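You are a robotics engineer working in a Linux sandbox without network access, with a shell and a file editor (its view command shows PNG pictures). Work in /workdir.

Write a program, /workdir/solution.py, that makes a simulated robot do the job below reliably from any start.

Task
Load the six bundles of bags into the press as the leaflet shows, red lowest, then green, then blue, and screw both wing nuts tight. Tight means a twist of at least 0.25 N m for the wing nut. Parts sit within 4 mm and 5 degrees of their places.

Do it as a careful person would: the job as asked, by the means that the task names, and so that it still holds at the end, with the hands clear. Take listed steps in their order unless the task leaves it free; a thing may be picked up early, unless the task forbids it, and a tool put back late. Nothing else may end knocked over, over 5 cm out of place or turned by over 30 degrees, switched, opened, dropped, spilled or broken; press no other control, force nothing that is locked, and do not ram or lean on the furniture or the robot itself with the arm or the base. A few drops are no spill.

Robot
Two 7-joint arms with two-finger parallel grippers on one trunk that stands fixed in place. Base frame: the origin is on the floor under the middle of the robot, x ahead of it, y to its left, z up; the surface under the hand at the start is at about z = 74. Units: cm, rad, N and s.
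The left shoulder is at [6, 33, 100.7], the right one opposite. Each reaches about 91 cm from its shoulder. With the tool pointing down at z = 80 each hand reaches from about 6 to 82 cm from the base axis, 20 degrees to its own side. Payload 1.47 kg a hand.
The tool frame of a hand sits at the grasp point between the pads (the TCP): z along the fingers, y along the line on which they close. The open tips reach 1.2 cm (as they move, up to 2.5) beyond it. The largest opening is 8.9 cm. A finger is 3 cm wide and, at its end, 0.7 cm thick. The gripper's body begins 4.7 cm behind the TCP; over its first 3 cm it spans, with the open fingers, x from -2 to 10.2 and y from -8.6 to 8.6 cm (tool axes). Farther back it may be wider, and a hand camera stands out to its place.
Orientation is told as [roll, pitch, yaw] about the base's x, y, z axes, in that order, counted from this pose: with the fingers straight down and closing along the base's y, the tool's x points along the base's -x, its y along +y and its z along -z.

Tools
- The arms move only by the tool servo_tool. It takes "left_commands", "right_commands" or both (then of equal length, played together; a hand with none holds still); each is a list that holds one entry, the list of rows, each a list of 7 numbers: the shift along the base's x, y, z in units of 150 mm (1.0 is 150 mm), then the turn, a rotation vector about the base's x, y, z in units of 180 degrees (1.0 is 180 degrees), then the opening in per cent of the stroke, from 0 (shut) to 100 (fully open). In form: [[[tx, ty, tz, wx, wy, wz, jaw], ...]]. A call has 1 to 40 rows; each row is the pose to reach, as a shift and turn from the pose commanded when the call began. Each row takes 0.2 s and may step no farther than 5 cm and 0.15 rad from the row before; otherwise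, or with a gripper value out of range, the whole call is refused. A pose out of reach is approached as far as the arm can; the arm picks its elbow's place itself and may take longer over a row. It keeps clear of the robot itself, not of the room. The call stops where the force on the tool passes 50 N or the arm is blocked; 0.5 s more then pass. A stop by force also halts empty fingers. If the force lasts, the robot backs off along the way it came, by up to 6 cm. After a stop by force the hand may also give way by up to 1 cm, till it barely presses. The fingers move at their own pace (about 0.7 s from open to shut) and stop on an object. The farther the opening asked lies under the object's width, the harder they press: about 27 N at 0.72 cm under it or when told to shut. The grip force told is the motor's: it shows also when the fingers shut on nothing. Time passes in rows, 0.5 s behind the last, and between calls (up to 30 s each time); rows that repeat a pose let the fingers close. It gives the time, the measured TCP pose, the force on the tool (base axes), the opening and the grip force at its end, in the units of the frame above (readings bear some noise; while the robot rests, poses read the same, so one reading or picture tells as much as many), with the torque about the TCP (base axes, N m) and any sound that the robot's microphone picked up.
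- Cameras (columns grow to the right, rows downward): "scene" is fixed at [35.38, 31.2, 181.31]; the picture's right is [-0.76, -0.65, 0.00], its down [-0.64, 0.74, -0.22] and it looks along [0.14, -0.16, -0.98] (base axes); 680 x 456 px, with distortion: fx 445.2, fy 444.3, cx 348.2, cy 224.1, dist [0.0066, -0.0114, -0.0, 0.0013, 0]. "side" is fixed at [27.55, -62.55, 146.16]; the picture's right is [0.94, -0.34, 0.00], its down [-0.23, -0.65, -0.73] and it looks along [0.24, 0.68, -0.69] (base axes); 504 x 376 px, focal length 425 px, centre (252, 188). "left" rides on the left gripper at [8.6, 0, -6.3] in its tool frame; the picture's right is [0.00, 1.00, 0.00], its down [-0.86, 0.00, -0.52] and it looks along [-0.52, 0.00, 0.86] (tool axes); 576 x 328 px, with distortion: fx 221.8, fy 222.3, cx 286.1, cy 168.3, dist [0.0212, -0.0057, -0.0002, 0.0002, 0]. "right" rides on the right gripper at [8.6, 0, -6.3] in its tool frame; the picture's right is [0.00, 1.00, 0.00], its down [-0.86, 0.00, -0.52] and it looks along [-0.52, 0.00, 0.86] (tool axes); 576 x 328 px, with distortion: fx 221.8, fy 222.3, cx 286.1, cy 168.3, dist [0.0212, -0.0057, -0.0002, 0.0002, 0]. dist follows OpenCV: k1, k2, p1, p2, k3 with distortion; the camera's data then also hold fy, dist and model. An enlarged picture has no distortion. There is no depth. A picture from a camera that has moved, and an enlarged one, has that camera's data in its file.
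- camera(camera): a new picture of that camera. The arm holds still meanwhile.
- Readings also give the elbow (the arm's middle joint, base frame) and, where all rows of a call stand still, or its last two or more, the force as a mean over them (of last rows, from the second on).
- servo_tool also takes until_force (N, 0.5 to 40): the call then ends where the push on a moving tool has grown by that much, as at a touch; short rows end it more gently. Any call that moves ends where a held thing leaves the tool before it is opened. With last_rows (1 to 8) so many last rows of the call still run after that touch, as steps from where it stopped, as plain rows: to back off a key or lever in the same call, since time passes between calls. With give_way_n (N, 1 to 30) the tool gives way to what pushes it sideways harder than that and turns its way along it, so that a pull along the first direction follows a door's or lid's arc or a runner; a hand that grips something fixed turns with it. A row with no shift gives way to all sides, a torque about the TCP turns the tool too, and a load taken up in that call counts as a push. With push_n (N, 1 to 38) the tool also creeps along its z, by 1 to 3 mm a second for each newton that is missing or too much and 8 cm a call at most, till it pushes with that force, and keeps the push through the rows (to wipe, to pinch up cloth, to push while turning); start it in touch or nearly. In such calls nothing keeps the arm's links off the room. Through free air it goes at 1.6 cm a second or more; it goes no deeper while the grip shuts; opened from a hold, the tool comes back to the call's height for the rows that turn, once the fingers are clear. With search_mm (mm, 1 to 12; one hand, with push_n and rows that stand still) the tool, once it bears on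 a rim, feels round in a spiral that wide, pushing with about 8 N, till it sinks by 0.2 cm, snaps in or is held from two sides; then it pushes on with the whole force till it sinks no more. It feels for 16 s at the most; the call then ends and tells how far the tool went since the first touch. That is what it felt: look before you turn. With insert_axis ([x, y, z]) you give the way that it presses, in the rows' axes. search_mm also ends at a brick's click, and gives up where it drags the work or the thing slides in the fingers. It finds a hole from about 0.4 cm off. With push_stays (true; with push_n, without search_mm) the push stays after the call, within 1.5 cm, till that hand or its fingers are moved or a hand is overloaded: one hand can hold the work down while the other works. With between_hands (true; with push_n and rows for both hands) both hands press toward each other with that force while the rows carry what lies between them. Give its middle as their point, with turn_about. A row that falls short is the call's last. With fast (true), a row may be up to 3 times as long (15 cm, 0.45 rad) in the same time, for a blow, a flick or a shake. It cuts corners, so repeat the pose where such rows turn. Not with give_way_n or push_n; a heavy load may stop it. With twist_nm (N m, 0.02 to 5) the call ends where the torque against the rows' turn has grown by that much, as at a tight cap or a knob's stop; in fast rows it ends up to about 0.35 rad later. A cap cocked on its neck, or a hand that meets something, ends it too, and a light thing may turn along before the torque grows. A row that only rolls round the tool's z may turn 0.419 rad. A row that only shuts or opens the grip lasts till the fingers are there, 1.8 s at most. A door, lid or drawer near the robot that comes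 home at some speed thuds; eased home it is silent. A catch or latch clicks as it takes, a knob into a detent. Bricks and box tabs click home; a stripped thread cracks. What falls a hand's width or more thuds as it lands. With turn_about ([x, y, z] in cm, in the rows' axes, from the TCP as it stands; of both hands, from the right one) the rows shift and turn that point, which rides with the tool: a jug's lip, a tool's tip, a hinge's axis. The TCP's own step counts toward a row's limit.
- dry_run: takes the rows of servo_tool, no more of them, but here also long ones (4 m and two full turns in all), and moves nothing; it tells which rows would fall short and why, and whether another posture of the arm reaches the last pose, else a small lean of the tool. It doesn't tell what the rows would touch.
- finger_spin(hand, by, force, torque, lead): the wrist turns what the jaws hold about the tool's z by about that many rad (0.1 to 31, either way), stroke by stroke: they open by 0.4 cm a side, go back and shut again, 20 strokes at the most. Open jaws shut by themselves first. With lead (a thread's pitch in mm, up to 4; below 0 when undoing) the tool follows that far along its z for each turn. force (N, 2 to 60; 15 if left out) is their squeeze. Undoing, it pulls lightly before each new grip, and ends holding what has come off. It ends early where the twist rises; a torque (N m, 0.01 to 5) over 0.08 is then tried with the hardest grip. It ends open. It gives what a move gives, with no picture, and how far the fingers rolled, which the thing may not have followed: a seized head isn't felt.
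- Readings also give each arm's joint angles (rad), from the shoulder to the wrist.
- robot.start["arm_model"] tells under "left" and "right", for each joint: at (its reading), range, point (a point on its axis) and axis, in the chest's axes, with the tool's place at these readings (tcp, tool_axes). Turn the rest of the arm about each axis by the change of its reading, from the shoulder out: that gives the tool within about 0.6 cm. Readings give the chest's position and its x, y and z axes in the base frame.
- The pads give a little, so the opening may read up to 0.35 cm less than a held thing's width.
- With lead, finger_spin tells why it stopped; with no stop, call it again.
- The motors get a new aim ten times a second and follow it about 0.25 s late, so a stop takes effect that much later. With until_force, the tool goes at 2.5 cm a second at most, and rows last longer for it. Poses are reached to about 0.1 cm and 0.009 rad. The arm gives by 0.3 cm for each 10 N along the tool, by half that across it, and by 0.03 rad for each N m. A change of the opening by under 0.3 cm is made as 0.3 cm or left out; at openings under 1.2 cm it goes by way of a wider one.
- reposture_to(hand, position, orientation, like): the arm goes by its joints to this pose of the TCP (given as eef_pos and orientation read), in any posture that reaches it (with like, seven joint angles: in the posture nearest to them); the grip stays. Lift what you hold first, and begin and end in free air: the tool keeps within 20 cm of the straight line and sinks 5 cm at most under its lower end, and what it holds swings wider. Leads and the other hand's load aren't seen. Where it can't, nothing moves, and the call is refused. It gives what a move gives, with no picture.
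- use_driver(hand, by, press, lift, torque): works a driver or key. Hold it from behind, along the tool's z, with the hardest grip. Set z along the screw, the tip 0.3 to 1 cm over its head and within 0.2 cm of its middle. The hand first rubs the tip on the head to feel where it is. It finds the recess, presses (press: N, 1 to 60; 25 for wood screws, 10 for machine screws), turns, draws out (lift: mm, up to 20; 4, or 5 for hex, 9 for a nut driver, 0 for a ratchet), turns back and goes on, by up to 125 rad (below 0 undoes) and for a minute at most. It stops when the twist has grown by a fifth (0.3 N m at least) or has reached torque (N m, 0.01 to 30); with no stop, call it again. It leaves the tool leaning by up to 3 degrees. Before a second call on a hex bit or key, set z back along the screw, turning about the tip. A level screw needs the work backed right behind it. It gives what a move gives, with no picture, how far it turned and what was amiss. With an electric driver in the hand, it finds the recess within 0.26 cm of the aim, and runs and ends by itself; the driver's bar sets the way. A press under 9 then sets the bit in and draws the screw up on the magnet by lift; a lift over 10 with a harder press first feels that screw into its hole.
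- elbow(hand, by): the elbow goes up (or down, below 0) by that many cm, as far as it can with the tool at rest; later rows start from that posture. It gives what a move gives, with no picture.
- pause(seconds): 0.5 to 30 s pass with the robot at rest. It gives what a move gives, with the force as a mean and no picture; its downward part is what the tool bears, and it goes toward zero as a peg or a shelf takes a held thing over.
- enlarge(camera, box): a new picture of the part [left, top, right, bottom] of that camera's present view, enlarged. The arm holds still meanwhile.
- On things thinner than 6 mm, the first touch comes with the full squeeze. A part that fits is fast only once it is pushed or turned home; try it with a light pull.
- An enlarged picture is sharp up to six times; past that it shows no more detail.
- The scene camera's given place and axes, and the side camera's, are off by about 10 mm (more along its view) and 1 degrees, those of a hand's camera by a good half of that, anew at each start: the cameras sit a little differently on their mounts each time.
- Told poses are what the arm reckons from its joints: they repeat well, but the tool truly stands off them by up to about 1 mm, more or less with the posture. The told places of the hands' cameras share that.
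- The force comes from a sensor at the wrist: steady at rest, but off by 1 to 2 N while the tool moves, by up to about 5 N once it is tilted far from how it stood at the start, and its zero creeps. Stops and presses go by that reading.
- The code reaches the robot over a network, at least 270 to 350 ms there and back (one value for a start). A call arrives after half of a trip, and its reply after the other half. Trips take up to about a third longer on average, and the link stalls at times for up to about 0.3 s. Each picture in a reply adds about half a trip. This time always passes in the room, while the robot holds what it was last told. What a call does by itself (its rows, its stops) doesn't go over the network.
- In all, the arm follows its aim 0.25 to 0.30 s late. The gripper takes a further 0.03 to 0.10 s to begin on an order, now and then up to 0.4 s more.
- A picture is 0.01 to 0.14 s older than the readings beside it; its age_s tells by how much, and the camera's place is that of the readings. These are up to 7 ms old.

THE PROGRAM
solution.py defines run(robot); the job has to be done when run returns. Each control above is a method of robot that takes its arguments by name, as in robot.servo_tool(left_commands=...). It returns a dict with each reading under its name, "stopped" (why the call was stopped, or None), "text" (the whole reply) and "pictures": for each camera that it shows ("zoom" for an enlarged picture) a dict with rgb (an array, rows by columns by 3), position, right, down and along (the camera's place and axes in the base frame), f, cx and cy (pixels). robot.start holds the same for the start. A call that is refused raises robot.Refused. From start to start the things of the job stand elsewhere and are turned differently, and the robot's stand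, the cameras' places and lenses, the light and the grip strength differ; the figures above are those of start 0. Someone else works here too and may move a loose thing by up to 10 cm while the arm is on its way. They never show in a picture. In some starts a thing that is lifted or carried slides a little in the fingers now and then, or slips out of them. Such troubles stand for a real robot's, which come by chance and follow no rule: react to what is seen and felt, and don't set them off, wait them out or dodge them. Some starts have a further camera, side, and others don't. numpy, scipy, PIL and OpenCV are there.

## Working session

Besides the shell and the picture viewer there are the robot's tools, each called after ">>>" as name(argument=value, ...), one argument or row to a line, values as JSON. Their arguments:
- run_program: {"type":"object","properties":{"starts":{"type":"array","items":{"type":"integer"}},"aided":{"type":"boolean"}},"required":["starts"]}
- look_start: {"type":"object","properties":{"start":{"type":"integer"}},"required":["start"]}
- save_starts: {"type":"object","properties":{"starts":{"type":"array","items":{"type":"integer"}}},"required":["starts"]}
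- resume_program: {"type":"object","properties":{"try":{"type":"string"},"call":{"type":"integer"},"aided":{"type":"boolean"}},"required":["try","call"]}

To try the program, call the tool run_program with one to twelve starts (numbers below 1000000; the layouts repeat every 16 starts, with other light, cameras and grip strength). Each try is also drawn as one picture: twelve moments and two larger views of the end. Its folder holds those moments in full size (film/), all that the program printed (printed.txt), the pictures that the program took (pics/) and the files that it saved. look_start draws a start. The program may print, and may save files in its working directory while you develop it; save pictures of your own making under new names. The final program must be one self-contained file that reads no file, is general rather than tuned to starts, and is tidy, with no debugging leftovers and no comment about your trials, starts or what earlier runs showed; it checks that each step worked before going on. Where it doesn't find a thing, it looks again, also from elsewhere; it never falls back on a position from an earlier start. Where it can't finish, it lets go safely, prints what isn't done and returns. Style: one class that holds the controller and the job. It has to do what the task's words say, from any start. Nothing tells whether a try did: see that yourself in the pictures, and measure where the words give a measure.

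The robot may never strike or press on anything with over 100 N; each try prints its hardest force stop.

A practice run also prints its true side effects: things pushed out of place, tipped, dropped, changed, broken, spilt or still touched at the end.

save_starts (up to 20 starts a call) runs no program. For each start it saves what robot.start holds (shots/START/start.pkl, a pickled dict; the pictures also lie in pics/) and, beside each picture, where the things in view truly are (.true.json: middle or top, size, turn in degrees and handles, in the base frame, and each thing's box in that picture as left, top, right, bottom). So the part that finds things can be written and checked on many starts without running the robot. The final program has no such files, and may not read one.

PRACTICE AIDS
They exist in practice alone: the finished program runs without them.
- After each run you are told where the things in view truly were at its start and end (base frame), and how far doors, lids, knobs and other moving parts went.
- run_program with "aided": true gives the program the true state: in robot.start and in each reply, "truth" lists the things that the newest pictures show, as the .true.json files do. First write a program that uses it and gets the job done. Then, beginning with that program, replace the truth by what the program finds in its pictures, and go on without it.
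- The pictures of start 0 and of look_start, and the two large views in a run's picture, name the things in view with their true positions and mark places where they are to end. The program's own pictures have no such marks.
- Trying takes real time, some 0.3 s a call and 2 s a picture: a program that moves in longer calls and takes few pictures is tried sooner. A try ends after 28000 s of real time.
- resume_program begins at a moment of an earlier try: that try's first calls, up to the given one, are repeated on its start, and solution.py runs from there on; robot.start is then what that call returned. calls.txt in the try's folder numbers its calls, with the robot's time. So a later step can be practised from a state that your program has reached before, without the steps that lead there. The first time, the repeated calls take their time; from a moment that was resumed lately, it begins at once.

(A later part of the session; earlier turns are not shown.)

View /workdir/runs/002_start0/pics/001_zoom.png

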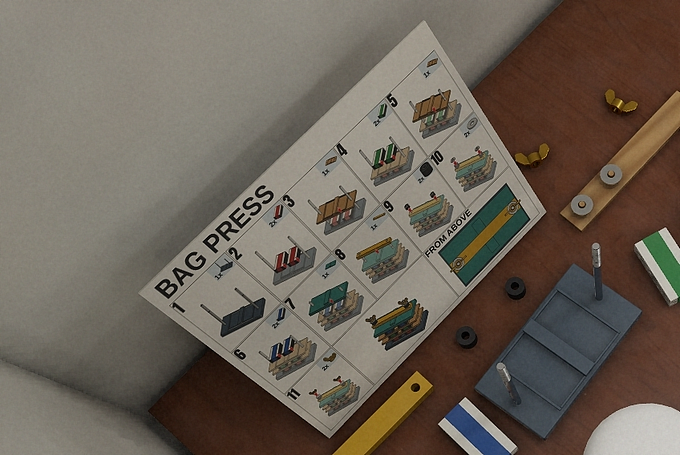

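View /workdir/runs/002_start0/pics/004_zoom.png

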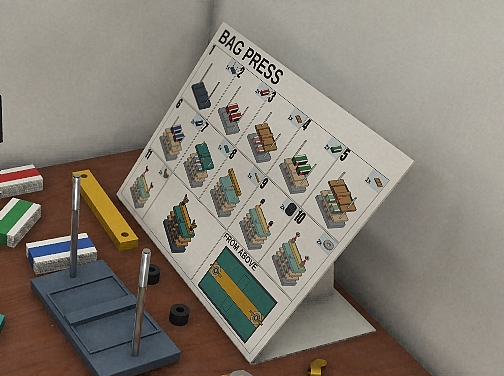

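View /workdir/runs/002_start0/pics/005_zoom.png

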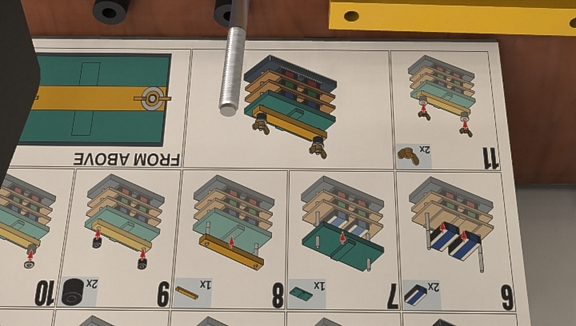

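View /workdir/runs/002_start0/film.png

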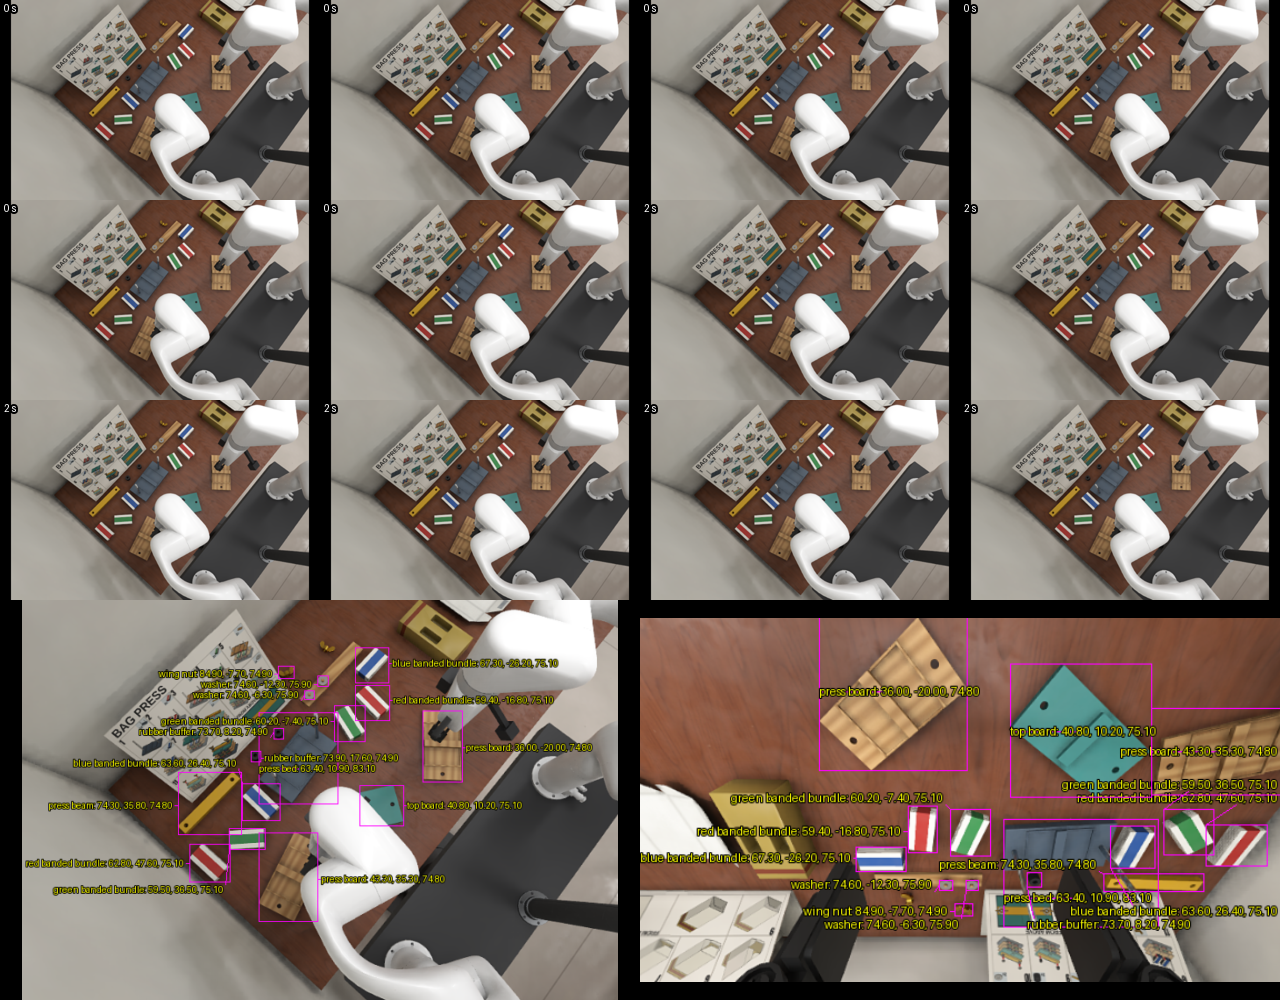

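```bash
cd /workdir; cat > /tmp/m.py <<'EOF'
import pickle, json, numpy as np, cv2, glob
for g in range(4):
    ims=[cv2.imread(f'shots/{i}/pics/000_scene.png') for i in range(g*4,g*4+4)]
    print([im.shape for im in ims])
    ims=[cv2.resize(im,(680,456)) for im in ims]
    cv2.imwrite(f'/tmp/g{g}.png',np.vstack([np.hstack(ims[:2]),np.hstack(ims[2:])]))
for i in range(16):
    s=pickle.load(open(f'shots/{i}/start.pkl','rb'))
    T={}
    for f in glob.glob(f'shots/{i}/pics/*.true.json'):
        for t in json.load(open(f))['things']:
            T[(t['name'],tuple(t['centre']))]=t
    print('---',i,s['left_eef_pos'],s['right_eef_pos'],s['chest position'],list(s['pictures']), s['pictures']['scene']['position'],s['pictures']['scene']['f'], s['pictures']['left']['f'])
    for k in sorted(T): 
        t=T[k]; print('   ',t['name'],t['centre'],t['size'],t['yaw'],t['tilt'],t['foot_top_z'])
EOF
python3 /tmp/m.py
```

```text
[(456, 680, 3), (456, 680, 3), (456, 680, 3), (456, 680, 3)]
[(456, 680, 3), (456, 680, 3), (456, 680, 3), (456, 680, 3)]
[(456, 680, 3), (456, 680, 3), (456, 680, 3), (456, 680, 3)]
[(456, 680, 3), (456, 680, 3), (456, 680, 3), (456, 680, 3)]
--- 0 [39.62, 23.92, 108.18] [37.93, -9.75, 108.27] [-0.0, -0.02, 100.72] ['scene', 'right', 'left', 'side'] [ 35.38  31.2  181.31] 445.2 221.8
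    blue banded bundle [63.6, 26.4, 75.1] [5.0, 9.5, 2.2] -93.0 0 [74.0, 76.2]
    blue banded bundle [67.3, -26.2, 75.1] [5.0, 9.5, 2.2] 0.0 0 [74.0, 76.2]
    green banded bundle [59.5, 36.5, 75.1] [5.0, 9.5, 2.2] -46.0 0 [74.0, 76.2]
    green banded bundle [60.2, -7.4, 75.1] [5.0, 9.5, 2.2] -109.0 0 [74.0, 76.2]
    press beam [74.3, 35.8, 74.8] [21.0, 3.0, 1.6] -92.0 0 [74.0, 75.6]
    press bed [63.4, 10.9, 83.1] [21.5, 11.5, 18.2] -85.0 0 [74.0, 92.2]
    press board [36.0, -20.0, 74.8] [21.0, 10.6, 1.7] 129.0 0 [74.0, 75.7]
    press board [43.3, 35.3, 74.8] [21.0, 10.6, 1.7] 105.0 0 [74.0, 75.7]
    red banded bundle [59.4, -16.8, 75.1] [5.0, 9.5, 2.2] 83.0 0 [74.0, 76.2]
    red banded bundle [62.8, 47.6, 75.1] [5.0, 9.5, 2.2] 90.0 0 [74.0, 76.2]
    rubber buffer [73.7, 8.2, 74.9] [2.6, 2.6, 1.8] 12.0 0 [74.0, 75.8]
    rubber buffer [73.9, 17.6, 74.9] [2.6, 2.6, 1.8] 142.0 0 [74.0, 75.8]
    top board [40.8, 10.2, 75.1] [21.0, 10.6, 2.3] -126.0 0 [74.0, 76.3]
    washer [74.6, -12.3, 75.9] [3.0, 3.0, 0.3] -90.0 0 [75.8, 76.1]
    washer [74.6, -6.3, 75.9] [3.0, 3.0, 0.3] -90.0 0 [75.8, 76.1]
    wing nut [84.9, -7.7, 74.9] [4.9, 1.9, 2.4] 64.0 90 [74.0, 75.9]
--- 1 [43.38, 16.04, 106.21] [37.27, -12.13, 107.08] [-0.01, 0.02, 100.7] ['scene', 'right', 'left', 'side'] [ 24.86 -23.45 181.87] 554.3 221.8
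    blue banded bundle [63.2, -34.2, 75.1] [5.0, 9.5, 2.2] -96.0 0 [74.0, 76.2]
    blue banded bundle [63.2, 44.2, 75.1] [5.0, 9.5, 2.2] 90.0 0 [74.0, 76.2]
    green banded bundle [64.5, 26.4, 75.1] [5.0, 9.5, 2.2] -8.0 0 [74.0, 76.2]
    green banded bundle [74.7, 8.0, 75.1] [5.0, 9.5, 2.2] -178.0 0 [74.0, 76.2]
    press beam [74.1, 28.3, 74.8] [21.0, 3.0, 1.6] -89.0 0 [74.0, 75.6]
    press bed [64.5, 4.2, 83.1] [21.5, 11.5, 18.2] -90.0 0 [74.0, 92.2]
    press board [37.5, -16.9, 74.8] [21.0, 10.6, 1.7] -48.0 0 [74.0, 75.7]
    press board [42.2, 35.5, 74.8] [21.0, 10.6, 1.7] 129.0 0 [74.0, 75.7]
    red banded bundle [62.0, 36.4, 75.1] [5.0, 9.5, 2.2] -85.0 0 [74.0, 76.2]
    red banded bundle [84.5, -28.6, 75.1] [5.0, 9.5, 2.2] 66.0 0 [74.0, 76.2]
    rubber buffer [47.5, 0.2, 74.9] [2.6, 2.6, 1.8] 123.0 0 [74.0, 75.8]
    rubber buffer [62.3, -21.2, 74.9] [2.6, 2.6, 1.8] 19.0 0 [74.0, 75.8]
    top board [42.7, 14.1, 75.1] [21.0, 10.6, 2.3] 12.0 0 [74.0, 76.3]
    washer [74.7, -16.3, 75.9] [3.0, 3.0, 0.3] -91.0 0 [75.8, 76.1]
    washer [74.9, -10.3, 75.9] [3.0, 3.0, 0.3] -91.0 0 [75.8, 76.1]
    wing nut [54.7, -10.6, 74.9] [4.9, 1.9, 2.4] 112.0 90 [74.0, 75.9]
--- 2 [39.15, 24.56, 109.64] [38.73, -5.95, 106.39] [-0.01, -0.01, 100.7] ['scene', 'right', 'left', 'side'] [ 10.55  32.94 223.36] 620.8 221.8
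    blue banded bundle [62.8, -21.2, 75.1] [5.0, 9.5, 2.2] -6.0 0 [74.0, 76.2]
    blue banded bundle [64.5, 31.2, 75.1] [5.0, 9.5, 2.2] -90.0 0 [74.0, 76.2]
    green banded bundle [59.5, -7.0, 75.1] [5.0, 9.5, 2.2] -73.0 0 [74.0, 76.2]
    green banded bundle [62.5, 40.3, 75.1] [5.0, 9.5, 2.2] 135.0 0 [74.0, 76.2]
    press beam [75.0, 39.8, 74.8] [21.0, 3.0, 1.6] -85.0 0 [74.0, 75.6]
    press bed [63.9, 15.6, 83.1] [21.5, 11.5, 18.2] -97.0 0 [74.0, 92.2]
    press board [41.7, -14.2, 74.8] [21.0, 10.6, 1.7] 129.0 0 [74.0, 75.7]
    press board [41.9, 45.0, 74.8] [21.0, 10.6, 1.7] 170.0 0 [74.0, 75.7]
    red banded bundle [65.4, 51.2, 75.1] [5.0, 9.5, 2.2] -68.0 0 [74.0, 76.2]
    red banded bundle [88.3, -29.7, 75.1] [5.0, 9.5, 2.2] -41.0 0 [74.0, 76.2]
    rubber buffer [74.9, 22.1, 74.9] [2.6, 2.6, 1.8] 128.0 0 [74.0, 75.8]
    rubber buffer [75.9, 7.3, 74.9] [2.6, 2.6, 1.8] 25.0 0 [74.0, 75.8]
    top board [45.5, 20.6, 75.1] [21.0, 10.6, 2.3] -119.0 0 [74.0, 76.3]
    washer [73.1, 0.0, 75.9] [3.0, 3.0, 0.3] -87.0 0 [75.8, 76.1]
    washer [73.4, -6.0, 75.9] [3.0, 3.0, 0.3] -87.0 0 [75.8, 76.1]
    wing nut [51.7, 2.5, 74.9] [4.9, 1.9, 2.4] -51.0 90 [74.0, 75.9]
--- 3 [44.74, 20.56, 100.54] [41.82, -19.75, 101.48] [-0.03, -0.01, 100.7] ['scene', 'right', 'left', 'side'] [ 30.23  34.95 190.09] 450.8 221.8
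    blue banded bundle [60.1, -17.4, 75.1] [5.0, 9.5, 2.2] -171.0 0 [74.0, 76.2]
    blue banded bundle [68.1, 22.5, 75.1] [5.0, 9.5, 2.2] 64.0 0 [74.0, 76.2]
    green banded bundle [56.1, -40.2, 75.1] [5.0, 9.5, 2.2] 100.0 0 [74.0, 76.2]
    green banded bundle [63.0, 32.9, 75.1] [5.0, 9.5, 2.2] -111.0 0 [74.0, 76.2]
    press beam [82.2, 33.9, 74.8] [21.0, 3.0, 1.6] 63.0 0 [74.0, 75.6]
    press bed [64.1, 1.1, 83.1] [21.5, 11.5, 18.2] -93.0 0 [74.0, 92.2]
    press board [36.7, -18.4, 74.8] [21.0, 10.6, 1.7] -1.0 0 [74.0, 75.7]
    press board [45.0, 32.2, 74.8] [21.0, 10.6, 1.7] 63.0 0 [74.0, 75.7]
    red banded bundle [63.5, 42.3, 75.1] [5.0, 9.5, 2.2] -100.0 0 [74.0, 76.2]
    red banded bundle [83.8, -41.1, 75.1] [5.0, 9.5, 2.2] -37.0 0 [74.0, 76.2]
    rubber buffer [37.2, 4.1, 74.9] [2.6, 2.6, 1.8] 25.0 0 [74.0, 75.8]
    rubber buffer [59.7, 17.9, 74.9] [2.6, 2.6, 1.8] -94.0 0 [74.0, 75.8]
    top board [50.8, 4.2, 75.1] [21.0, 10.6, 2.3] -90.0 0 [74.0, 76.3]
    washer [74.6, -17.3, 75.9] [3.0, 3.0, 0.3] -90.0 0 [75.8, 76.1]
    washer [74.6, -11.3, 75.9] [3.0, 3.0, 0.3] -90.0 0 [75.8, 76.1]
    wing nut [58.5, -29.8, 74.9] [4.9, 1.9, 2.4] 102.0 90 [74.0, 75.9]
--- 4 [41.39, 20.62, 109.25] [41.77, -19.93, 107.45] [-0.0, 0.0, 100.69] ['scene', 'right', 'left', 'side'] [ 13.93 -16.31 221.16] 620.8 221.8
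    blue banded bundle [61.8, 20.1, 75.1] [5.0, 9.5, 2.2] -88.0 0 [74.0, 76.2]
    blue banded bundle [74.4, -38.7, 75.1] [5.0, 9.5, 2.2] -178.0 0 [74.0, 76.2]
    green banded bundle [60.0, 29.2, 75.1] [5.0, 9.5, 2.2] -103.0 0 [74.0, 76.2]
    green banded bundle [84.0, -30.5, 75.1] [5.0, 9.5, 2.2] 158.0 0 [74.0, 76.2]
    press beam [73.4, 34.4, 74.8] [21.0, 3.0, 1.6] -89.0 0 [74.0, 75.6]
    press bed [61.1, 3.1, 83.1] [21.5, 11.5, 18.2] -95.0 0 [74.0, 92.2]
    press board [35.8, 23.7, 74.8] [21.0, 10.6, 1.7] 60.0 0 [74.0, 75.7]
    press board [39.1, -19.5, 74.8] [21.0, 10.6, 1.7] -171.0 0 [74.0, 75.7]
    red banded bundle [62.7, 40.6, 75.1] [5.0, 9.5, 2.2] -54.0 0 [74.0, 76.2]
    red banded bundle [64.5, -20.8, 75.1] [5.0, 9.5, 2.2] -90.0 0 [74.0, 76.2]
    rubber buffer [73.2, 8.6, 74.9] [2.6, 2.6, 1.8] -118.0 0 [74.0, 75.8]
    rubber buffer [84.6, 31.4, 74.9] [2.6, 2.6, 1.8] 9.0 0 [74.0, 75.8]
    top board [37.8, -0.3, 75.1] [21.0, 10.6, 2.3] 27.0 0 [74.0, 76.3]
    washer [73.0, -9.0, 75.9] [3.0, 3.0, 0.3] -88.0 0 [75.8, 76.1]
    washer [73.2, -15.0, 75.9] [3.0, 3.0, 0.3] -88.0 0 [75.8, 76.1]
    wing nut [62.8, -27.1, 74.9] [4.9, 1.9, 2.4] -38.0 90 [74.0, 75.9]
--- 5 [37.1, 12.43, 109.61] [43.04, -17.02, 103.15] [-0.01, 0.01, 100.71] ['scene', 'right', 'left', 'side'] [ 29.46 -28.53 182.32] 544.0 221.8
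    blue banded bundle [62.5, -29.4, 75.1] [5.0, 9.5, 2.2] -78.0 0 [74.0, 76.2]
    blue banded bundle [62.5, 20.7, 75.1] [5.0, 9.5, 2.2] 64.0 0 [74.0, 76.2]
    green banded bundle [62.1, -12.6, 75.1] [5.0, 9.5, 2.2] -100.0 0 [74.0, 76.2]
    green banded bundle [64.5, 29.8, 75.1] [5.0, 9.5, 2.2] -87.0 0 [74.0, 76.2]
    press beam [74.8, 29.9, 74.8] [21.0, 3.0, 1.6] -95.0 0 [74.0, 75.6]
    press bed [62.0, 3.7, 83.1] [21.5, 11.5, 18.2] -90.0 0 [74.0, 92.2]
    press board [39.9, 28.6, 74.8] [21.0, 10.6, 1.7] -122.0 0 [74.0, 75.7]
    press board [42.4, -21.2, 74.8] [21.0, 10.6, 1.7] -151.0 0 [74.0, 75.7]
    red banded bundle [62.6, 38.1, 75.1] [5.0, 9.5, 2.2] -79.0 0 [74.0, 76.2]
    red banded bundle [66.0, -21.0, 75.1] [5.0, 9.5, 2.2] -98.0 0 [74.0, 76.2]
    rubber buffer [72.4, 4.9, 74.9] [2.6, 2.6, 1.8] 152.0 0 [74.0, 75.8]
    rubber buffer [72.5, -1.5, 74.9] [2.6, 2.6, 1.8] -103.0 0 [74.0, 75.8]
    top board [44.8, 3.1, 75.1] [21.0, 10.6, 2.3] -75.0 0 [74.0, 76.3]
    washer [74.6, -17.3, 75.9] [3.0, 3.0, 0.3] -90.0 0 [75.8, 76.1]
    washer [74.6, -11.3, 75.9] [3.0, 3.0, 0.3] -90.0 0 [75.8, 76.1]
    wing nut [64.8, -41.6, 74.9] [4.9, 1.9, 2.4] 21.0 90 [74.0, 75.9]
--- 6 [37.5, 11.27, 108.52] [41.76, -19.92, 105.59] [-0.01, 0.03, 100.7] ['scene', 'right', 'left', 'side'] [ 30.76  24.87 183.01] 401.0 221.8
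    blue banded bundle [63.9, 20.8, 75.1] [5.0, 9.5, 2.2] -93.0 0 [74.0, 76.2]
    blue banded bundle [72.8, -41.1, 75.1] [5.0, 9.5, 2.2] 180.0 0 [74.0, 76.2]
    green banded bundle [57.1, -14.6, 75.1] [5.0, 9.5, 2.2] -97.0 0 [74.0, 76.2]
    green banded bundle [59.1, 28.7, 75.1] [5.0, 9.5, 2.2] -94.0 0 [74.0, 76.2]
    press beam [73.8, 32.8, 74.8] [21.0, 3.0, 1.6] -95.0 0 [74.0, 75.6]
    press bed [64.2, 5.7, 83.1] [21.5, 11.5, 18.2] -90.0 0 [74.0, 92.2]
    press board [36.9, -23.3, 74.8] [21.0, 10.6, 1.7] -103.0 0 [74.0, 75.7]
    press board [40.1, 28.0, 74.8] [21.0, 10.6, 1.7] -45.0 0 [74.0, 75.7]
    red banded bundle [60.0, 38.8, 75.1] [5.0, 9.5, 2.2] -30.0 0 [74.0, 76.2]
    red banded bundle [65.4, -22.6, 75.1] [5.0, 9.5, 2.2] -91.0 0 [74.0, 76.2]
    rubber buffer [74.9, 5.2, 74.9] [2.6, 2.6, 1.8] -54.0 0 [74.0, 75.8]
    rubber buffer [89.3, -22.5, 74.9] [2.6, 2.6, 1.8] 1.0 0 [74.0, 75.8]
    top board [43.0, -1.1, 75.1] [21.0, 10.6, 2.3] -174.0 0 [74.0, 76.3]
    washer [73.9, -8.3, 75.9] [3.0, 3.0, 0.3] -86.0 0 [75.8, 76.1]
    washer [74.3, -14.3, 75.9] [3.0, 3.0, 0.3] -86.0 0 [75.8, 76.1]
    wing nut [49.0, -29.2, 74.9] [4.9, 1.9, 2.4] 42.0 90 [74.0, 75.9]
--- 7 [43.82, 15.0, 104.54] [39.55, -24.01, 106.3] [-0.0, -0.01, 100.72] ['scene', 'right', 'left', 'side'] [ 66.03   8.67 190.76] 463.8 221.8
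    blue banded bundle [62.7, 24.6, 75.1] [5.0, 9.5, 2.2] -90.0 0 [74.0, 76.2]
    blue banded bundle [64.6, -26.3, 75.1] [5.0, 9.5, 2.2] -51.0 0 [74.0, 76.2]
    green banded bundle [65.3, 41.3, 75.1] [5.0, 9.5, 2.2] 109.0 0 [74.0, 76.2]
    green banded bundle [88.6, -29.4, 75.1] [5.0, 9.5, 2.2] 7.0 0 [74.0, 76.2]
    press beam [74.2, 29.2, 74.8] [21.0, 3.0, 1.6] -90.0 0 [74.0, 75.6]
    press bed [64.9, 4.2, 83.1] [21.5, 11.5, 18.2] -92.0 0 [74.0, 92.2]
    press board [42.4, 26.3, 74.8] [21.0, 10.6, 1.7] -151.0 0 [74.0, 75.7]
    press board [47.6, -20.5, 74.8] [21.0, 10.6, 1.7] 92.0 0 [74.0, 75.7]
    red banded bundle [64.8, -12.2, 75.1] [5.0, 9.5, 2.2] -109.0 0 [74.0, 76.2]
    red banded bundle [85.3, 39.0, 75.1] [5.0, 9.5, 2.2] 120.0 0 [74.0, 76.2]
    rubber buffer [60.7, 33.5, 74.9] [2.6, 2.6, 1.8] 180.0 0 [74.0, 75.8]
    rubber buffer [76.1, -1.9, 74.9] [2.6, 2.6, 1.8] -75.0 0 [74.0, 75.8]
    top board [48.0, 3.8, 75.1] [21.0, 10.6, 2.3] -93.0 0 [74.0, 76.3]
    washer [74.6, -17.3, 75.9] [3.0, 3.0, 0.3] -90.0 0 [75.8, 76.1]
    washer [74.6, -11.3, 75.9] [3.0, 3.0, 0.3] -90.0 0 [75.8, 76.1]
    wing nut [63.7, -36.6, 74.9] [4.9, 1.9, 2.4] 27.0 90 [74.0, 75.9]
--- 8 [38.11, 26.22, 109.65] [44.51, -12.78, 101.26] [-0.01, 0.01, 100.7] ['scene', 'right', 'left', 'side'] [ 32.77  27.83 185.21] 431.6 221.8
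    blue banded bundle [55.1, -25.4, 75.1] [5.0, 9.5, 2.2] -146.0 0 [74.0, 76.2]
    blue banded bundle [64.0, 30.4, 75.1] [5.0, 9.5, 2.2] -94.0 0 [74.0, 76.2]
    green banded bundle [55.5, -4.0, 75.1] [5.0, 9.5, 2.2] -102.0 0 [74.0, 76.2]
    green banded bundle [63.8, 39.8, 75.1] [5.0, 9.5, 2.2] -69.0 0 [74.0, 76.2]
    press beam [75.2, 39.2, 74.8] [21.0, 3.0, 1.6] -94.0 0 [74.0, 75.6]
    press bed [63.8, 13.1, 83.1] [21.5, 11.5, 18.2] -88.0 0 [74.0, 92.2]
    press board [40.7, -17.2, 74.8] [21.0, 10.6, 1.7] 86.0 0 [74.0, 75.7]
    press board [44.8, 42.4, 74.8] [21.0, 10.6, 1.7] 57.0 0 [74.0, 75.7]
    red banded bundle [64.6, 51.3, 75.1] [5.0, 9.5, 2.2] -160.0 0 [74.0, 76.2]
    red banded bundle [84.7, -19.1, 75.1] [5.0, 9.5, 2.2] 94.0 0 [74.0, 76.2]
    rubber buffer [73.6, 18.9, 74.9] [2.6, 2.6, 1.8] 68.0 0 [74.0, 75.8]
    rubber buffer [74.2, 12.8, 74.9] [2.6, 2.6, 1.8] 139.0 0 [74.0, 75.8]
    top board [44.5, 15.8, 75.1] [21.0, 10.6, 2.3] 71.0 0 [74.0, 76.3]
    washer [74.6, -7.3, 75.9] [3.0, 3.0, 0.3] -90.0 0 [75.8, 76.1]
    washer [74.6, -1.3, 75.9] [3.0, 3.0, 0.3] -90.0 0 [75.8, 76.1]
    wing nut [61.6, -13.7, 74.9] [4.9, 1.9, 2.4] 172.0 90 [74.0, 75.9]
--- 9 [44.96, 11.04, 105.49] [39.57, -24.07, 108.13] [-0.0, 0.0, 100.7] ['scene', 'right', 'left', 'side'] [ 31.05  -7.04 187.08] 511.2 221.8
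    blue banded bundle [83.1, -30.7, 75.1] [5.0, 9.5, 2.2] 160.0 0 [74.0, 76.2]
    blue banded bundle [87.8, 36.6, 75.1] [5.0, 9.5, 2.2] -157.0 0 [74.0, 76.2]
    green banded bundle [61.4, -15.0, 75.1] [5.0, 9.5, 2.2] -110.0 0 [74.0, 76.2]
    green banded bundle [65.6, 24.4, 75.1] [5.0, 9.5, 2.2] -97.0 0 [74.0, 76.2]
    press beam [74.2, 29.2, 74.8] [21.0, 3.0, 1.6] -90.0 0 [74.0, 75.6]
    press bed [60.8, 4.4, 83.1] [21.5, 11.5, 18.2] -89.0 0 [74.0, 92.2]
    press board [40.1, -21.6, 74.8] [21.0, 10.6, 1.7] -53.0 0 [74.0, 75.7]
    press board [48.1, 32.4, 74.8] [21.0, 10.6, 1.7] -79.0 0 [74.0, 75.7]
    red banded bundle [60.8, -25.4, 75.1] [5.0, 9.5, 2.2] 1.0 0 [74.0, 76.2]
    red banded bundle [65.6, 37.1, 75.1] [5.0, 9.5, 2.2] 101.0 0 [74.0, 76.2]
    rubber buffer [71.6, 10.0, 74.9] [2.6, 2.6, 1.8] 168.0 0 [74.0, 75.8]
    rubber buffer [89.2, -21.0, 74.9] [2.6, 2.6, 1.8] 103.0 0 [74.0, 75.8]
    top board [38.9, 4.9, 75.1] [21.0, 10.6, 2.3] 63.0 0 [74.0, 76.3]
    washer [74.6, -17.3, 75.9] [3.0, 3.0, 0.3] -90.0 0 [75.8, 76.1]
    washer [74.6, -11.3, 75.9] [3.0, 3.0, 0.3] -90.0 0 [75.8, 76.1]
    wing nut [58.6, -35.9, 74.9] [4.9, 1.9, 2.4] -49.0 90 [74.0, 75.9]
--- 10 [42.93, 17.28, 103.24] [45.82, -17.2, 99.46] [0.01, -0.01, 100.72] ['scene', 'right', 'left', 'side'] [ 76.11   5.92 182.69] 521.9 221.8
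    blue banded bundle [63.7, 18.7, 75.1] [5.0, 9.5, 2.2] -98.0 0 [74.0, 76.2]
    blue banded bundle [64.4, -37.1, 75.1] [5.0, 9.5, 2.2] -55.0 0 [74.0, 76.2]
    green banded bundle [62.1, 28.4, 75.1] [5.0, 9.5, 2.2] -87.0 0 [74.0, 76.2]
    green banded bundle [63.4, -16.9, 75.1] [5.0, 9.5, 2.2] -87.0 0 [74.0, 76.2]
    press beam [73.6, 30.3, 74.8] [21.0, 3.0, 1.6] -94.0 0 [74.0, 75.6]
    press bed [63.4, 2.9, 83.1] [21.5, 11.5, 18.2] -89.0 0 [74.0, 92.2]
    press board [35.0, -7.4, 74.8] [21.0, 10.6, 1.7] -93.0 0 [74.0, 75.7]
    press board [43.4, 30.4, 74.8] [21.0, 10.6, 1.7] 172.0 0 [74.0, 75.7]
    red banded bundle [60.7, -24.7, 75.1] [5.0, 9.5, 2.2] -77.0 0 [74.0, 76.2]
    red banded bundle [61.4, 39.1, 75.1] [5.0, 9.5, 2.2] -155.0 0 [74.0, 76.2]
    rubber buffer [51.5, -14.5, 74.9] [2.6, 2.6, 1.8] -178.0 0 [74.0, 75.8]
    rubber buffer [73.5, 9.1, 74.9] [2.6, 2.6, 1.8] 6.0 0 [74.0, 75.8]
    top board [39.8, 12.8, 75.1] [21.0, 10.6, 2.3] -176.0 0 [74.0, 76.3]
    washer [73.6, -22.8, 75.9] [3.0, 3.0, 0.3] -89.0 0 [75.8, 76.1]
    washer [73.6, -16.8, 75.9] [3.0, 3.0, 0.3] -89.0 0 [75.8, 76.1]
    wing nut [81.8, -26.8, 74.9] [4.9, 1.9, 2.4] 50.0 90 [74.0, 75.9]
--- 11 [42.61, 18.0, 104.83] [37.1, -12.54, 107.13] [-0.02, 0.01, 100.72] ['scene', 'right', 'left', 'side'] [ 29.31  27.87 181.02] 546.3 221.8
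    blue banded bundle [52.3, -32.0, 75.1] [5.0, 9.5, 2.2] -135.0 0 [74.0, 76.2]
    blue banded bundle [62.9, 21.7, 75.1] [5.0, 9.5, 2.2] -98.0 0 [74.0, 76.2]
    green banded bundle [63.4, 31.5, 75.1] [5.0, 9.5, 2.2] -101.0 0 [74.0, 76.2]
    green banded bundle [64.5, -13.8, 75.1] [5.0, 9.5, 2.2] 23.0 0 [74.0, 76.2]
    press beam [74.2, 30.3, 74.8] [21.0, 3.0, 1.6] -83.0 0 [74.0, 75.6]
    press bed [63.3, 4.2, 83.1] [21.5, 11.5, 18.2] -87.0 0 [74.0, 92.2]
    press board [35.7, 22.9, 74.8] [21.0, 10.6, 1.7] -152.0 0 [74.0, 75.7]
    press board [43.1, -11.3, 74.8] [21.0, 10.6, 1.7] -180.0 0 [74.0, 75.7]
    red banded bundle [39.4, -26.8, 75.1] [5.0, 9.5, 2.2] 100.0 0 [74.0, 76.2]
    red banded bundle [54.5, 40.0, 75.1] [5.0, 9.5, 2.2] -98.0 0 [74.0, 76.2]
    rubber buffer [73.7, 16.2, 74.9] [2.6, 2.6, 1.8] 75.0 0 [74.0, 75.8]
    rubber buffer [73.8, 10.5, 74.9] [2.6, 2.6, 1.8] 16.0 0 [74.0, 75.8]
    top board [40.4, 5.6, 75.1] [21.0, 10.6, 2.3] 4.0 0 [74.0, 76.3]
    washer [73.5, -20.1, 75.9] [3.0, 3.0, 0.3] -91.0 0 [75.8, 76.1]
    washer [73.6, -14.1, 75.9] [3.0, 3.0, 0.3] -91.0 0 [75.8, 76.1]
    wing nut [53.2, -20.5, 74.9] [4.9, 1.9, 2.4] -7.0 90 [74.0, 75.9]
--- 12 [41.21, 21.08, 109.43] [44.12, -14.04, 105.15] [0.01, -0.03, 100.71] ['scene', 'right', 'left', 'side'] [ 31.61  -3.65 188.79] 564.4 221.8
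    blue banded bundle [56.8, -32.8, 75.1] [5.0, 9.5, 2.2] -136.0 0 [74.0, 76.2]
    blue banded bundle [65.7, 27.5, 75.1] [5.0, 9.5, 2.2] -94.0 0 [74.0, 76.2]
    green banded bundle [58.3, -7.1, 75.1] [5.0, 9.5, 2.2] -94.0 0 [74.0, 76.2]
    green banded bundle [65.0, 34.4, 75.1] [5.0, 9.5, 2.2] -90.0 0 [74.0, 76.2]
    press beam [74.3, 34.1, 74.8] [21.0, 3.0, 1.6] -91.0 0 [74.0, 75.6]
    press bed [64.5, 8.8, 83.1] [21.5, 11.5, 18.2] -89.0 0 [74.0, 92.2]
    press board [41.8, -10.6, 74.8] [21.0, 10.6, 1.7] -108.0 0 [74.0, 75.7]
    press board [46.7, 32.9, 74.8] [21.0, 10.6, 1.7] 9.0 0 [74.0, 75.7]
    red banded bundle [56.6, -19.0, 75.1] [5.0, 9.5, 2.2] -157.0 0 [74.0, 76.2]
    red banded bundle [65.1, 44.1, 75.1] [5.0, 9.5, 2.2] -71.0 0 [74.0, 76.2]
    rubber buffer [54.0, 16.2, 74.9] [2.6, 2.6, 1.8] 70.0 0 [74.0, 75.8]
    rubber buffer [73.7, 2.3, 74.9] [2.6, 2.6, 1.8] -85.0 0 [74.0, 75.8]
    top board [39.1, 10.8, 75.1] [21.0, 10.6, 2.3] -175.0 0 [74.0, 76.3]
    washer [74.1, -4.7, 75.9] [3.0, 3.0, 0.3] -90.0 0 [75.8, 76.1]
    washer [74.2, -10.7, 75.9] [3.0, 3.0, 0.3] -90.0 0 [75.8, 76.1]
    wing nut [70.8, -26.2, 74.9] [4.9, 1.9, 2.4] -137.0 107 [73.3, 76.5]
--- 13 [43.06, 17.02, 106.33] [43.44, -15.92, 104.49] [0.01, -0.0, 100.71] ['scene', 'right', 'left', 'side'] [ 28.66  13.56 184.31] 477.4 221.8
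    blue banded bundle [59.5, -32.2, 75.1] [5.0, 9.5, 2.2] -171.0 0 [74.0, 76.2]
    blue banded bundle [66.2, 23.1, 75.1] [5.0, 9.5, 2.2] -88.0 0 [74.0, 76.2]
    green banded bundle [64.1, -11.3, 75.1] [5.0, 9.5, 2.2] -98.0 0 [74.0, 76.2]
    green banded bundle [77.7, 38.9, 75.1] [5.0, 9.5, 2.2] -5.0 0 [74.0, 76.2]
    press beam [74.7, 21.0, 74.8] [21.0, 3.0, 1.6] -90.0 0 [74.0, 75.6]
    press bed [63.3, 4.5, 83.1] [21.5, 11.5, 18.2] -92.0 0 [74.0, 92.2]
    press board [39.6, 28.8, 74.8] [21.0, 10.6, 1.7] 42.0 0 [74.0, 75.7]
    press board [42.3, -25.2, 74.8] [21.0, 10.6, 1.7] -138.0 0 [74.0, 75.7]
    red banded bundle [55.8, 32.3, 75.1] [5.0, 9.5, 2.2] 169.0 0 [74.0, 76.2]
    red banded bundle [68.0, -23.0, 75.1] [5.0, 9.5, 2.2] 5.0 0 [74.0, 76.2]
    rubber buffer [58.2, -22.1, 74.9] [2.6, 2.6, 1.8] 152.0 0 [74.0, 75.8]
    rubber buffer [74.8, -1.9, 74.9] [2.6, 2.6, 1.8] -60.0 0 [74.0, 75.8]
    top board [42.0, 3.2, 75.1] [21.0, 10.6, 2.3] 79.0 0 [74.0, 76.3]
    washer [74.6, -17.3, 75.9] [3.0, 3.0, 0.3] -90.0 0 [75.8, 76.1]
    washer [74.6, -11.3, 75.9] [3.0, 3.0, 0.3] -90.0 0 [75.8, 76.1]
    wing nut [82.9, -23.1, 74.9] [4.9, 1.9, 2.4] -44.0 90 [74.0, 75.9]
--- 14 [47.11, 25.16, 100.49] [38.02, -9.41, 107.98] [-0.01, -0.02, 100.71] ['scene', 'right', 'left', 'side'] [ 83.44   6.18 220.75] 620.8 221.8
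    blue banded bundle [53.1, -28.0, 75.1] [5.0, 9.5, 2.2] 170.0 0 [74.0, 76.2]
    blue banded bundle [62.4, 33.1, 75.1] [5.0, 9.5, 2.2] -88.0 0 [74.0, 76.2]
    green banded bundle [65.0, -1.4, 75.1] [5.0, 9.5, 2.2] -84.0 0 [74.0, 76.2]
    green banded bundle [67.1, 40.0, 75.1] [5.0, 9.5, 2.2] -90.0 0 [74.0, 76.2]
    press beam [85.1, 45.9, 74.8] [21.0, 3.0, 1.6] 21.0 0 [74.0, 75.6]
    press bed [60.6, 15.9, 83.1] [21.5, 11.5, 18.2] -96.0 0 [74.0, 92.2]
    press board [44.2, -10.6, 74.8] [21.0, 10.6, 1.7] 173.0 0 [74.0, 75.7]
    press board [47.6, 42.9, 74.8] [21.0, 10.6, 1.7] -86.0 0 [74.0, 75.7]
    red banded bundle [64.1, -12.5, 75.1] [5.0, 9.5, 2.2] -82.0 0 [74.0, 76.2]
    red banded bundle [67.7, 48.4, 75.1] [5.0, 9.5, 2.2] -65.0 0 [74.0, 76.2]
    rubber buffer [53.6, 0.3, 74.9] [2.6, 2.6, 1.8] -142.0 0 [74.0, 75.8]
    rubber buffer [75.4, 25.1, 74.9] [2.6, 2.6, 1.8] -17.0 0 [74.0, 75.8]
    top board [42.0, 14.7, 75.1] [21.0, 10.6, 2.3] -103.0 0 [74.0, 76.3]
    washer [73.5, -6.5, 75.9] [3.0, 3.0, 0.3] -90.0 0 [75.8, 76.1]
    washer [73.5, -0.5, 75.9] [3.0, 3.0, 0.3] -90.0 0 [75.8, 76.1]
    wing nut [75.4, -30.7, 74.9] [4.9, 1.9, 2.4] -177.0 90 [74.0, 75.9]
--- 15 [44.41, 13.24, 105.21] [42.68, -17.9, 106.65] [0.01, -0.01, 100.71] ['scene', 'right', 'left', 'side'] [ 31.15  -7.94 191.15] 537.0 221.8
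    blue banded bundle [63.3, 21.2, 75.1] [5.0, 9.5, 2.2] -86.0 0 [74.0, 76.2]
    blue banded bundle [82.5, -28.3, 75.1] [5.0, 9.5, 2.2] -12.0 0 [74.0, 76.2]
    green banded bundle [61.8, 28.7, 75.1] [5.0, 9.5, 2.2] -98.0 0 [74.0, 76.2]
    green banded bundle [62.9, -12.5, 75.1] [5.0, 9.5, 2.2] -79.0 0 [74.0, 76.2]
    press beam [83.1, 37.7, 74.8] [21.0, 3.0, 1.6] -23.0 0 [74.0, 75.6]
    press bed [64.3, 4.5, 83.1] [21.5, 11.5, 18.2] -85.0 0 [74.0, 92.2]
    press board [38.0, 27.1, 74.8] [21.0, 10.6, 1.7] -37.0 0 [74.0, 75.7]
    press board [44.3, -13.1, 74.8] [21.0, 10.6, 1.7] 29.0 0 [74.0, 75.7]
    red banded bundle [65.3, 36.4, 75.1] [5.0, 9.5, 2.2] -87.0 0 [74.0, 76.2]
    red banded bundle [77.7, -44.4, 75.1] [5.0, 9.5, 2.2] 54.0 0 [74.0, 76.2]
    rubber buffer [74.3, -4.1, 74.9] [2.6, 2.6, 1.8] -88.0 0 [74.0, 75.8]
    rubber buffer [74.9, 26.7, 74.9] [2.6, 2.6, 1.8] 87.0 0 [74.0, 75.8]
    top board [41.9, 7.3, 75.1] [21.0, 10.6, 2.3] -15.0 0 [74.0, 76.3]
    washer [74.1, -11.8, 75.9] [3.0, 3.0, 0.3] -89.0 0 [75.8, 76.1]
    washer [74.3, -17.8, 75.9] [3.0, 3.0, 0.3] -89.0 0 [75.8, 76.1]
    wing nut [50.5, -31.1, 74.9] [4.9, 1.9, 2.4] -12.0 90 [74.0, 75.9]
```

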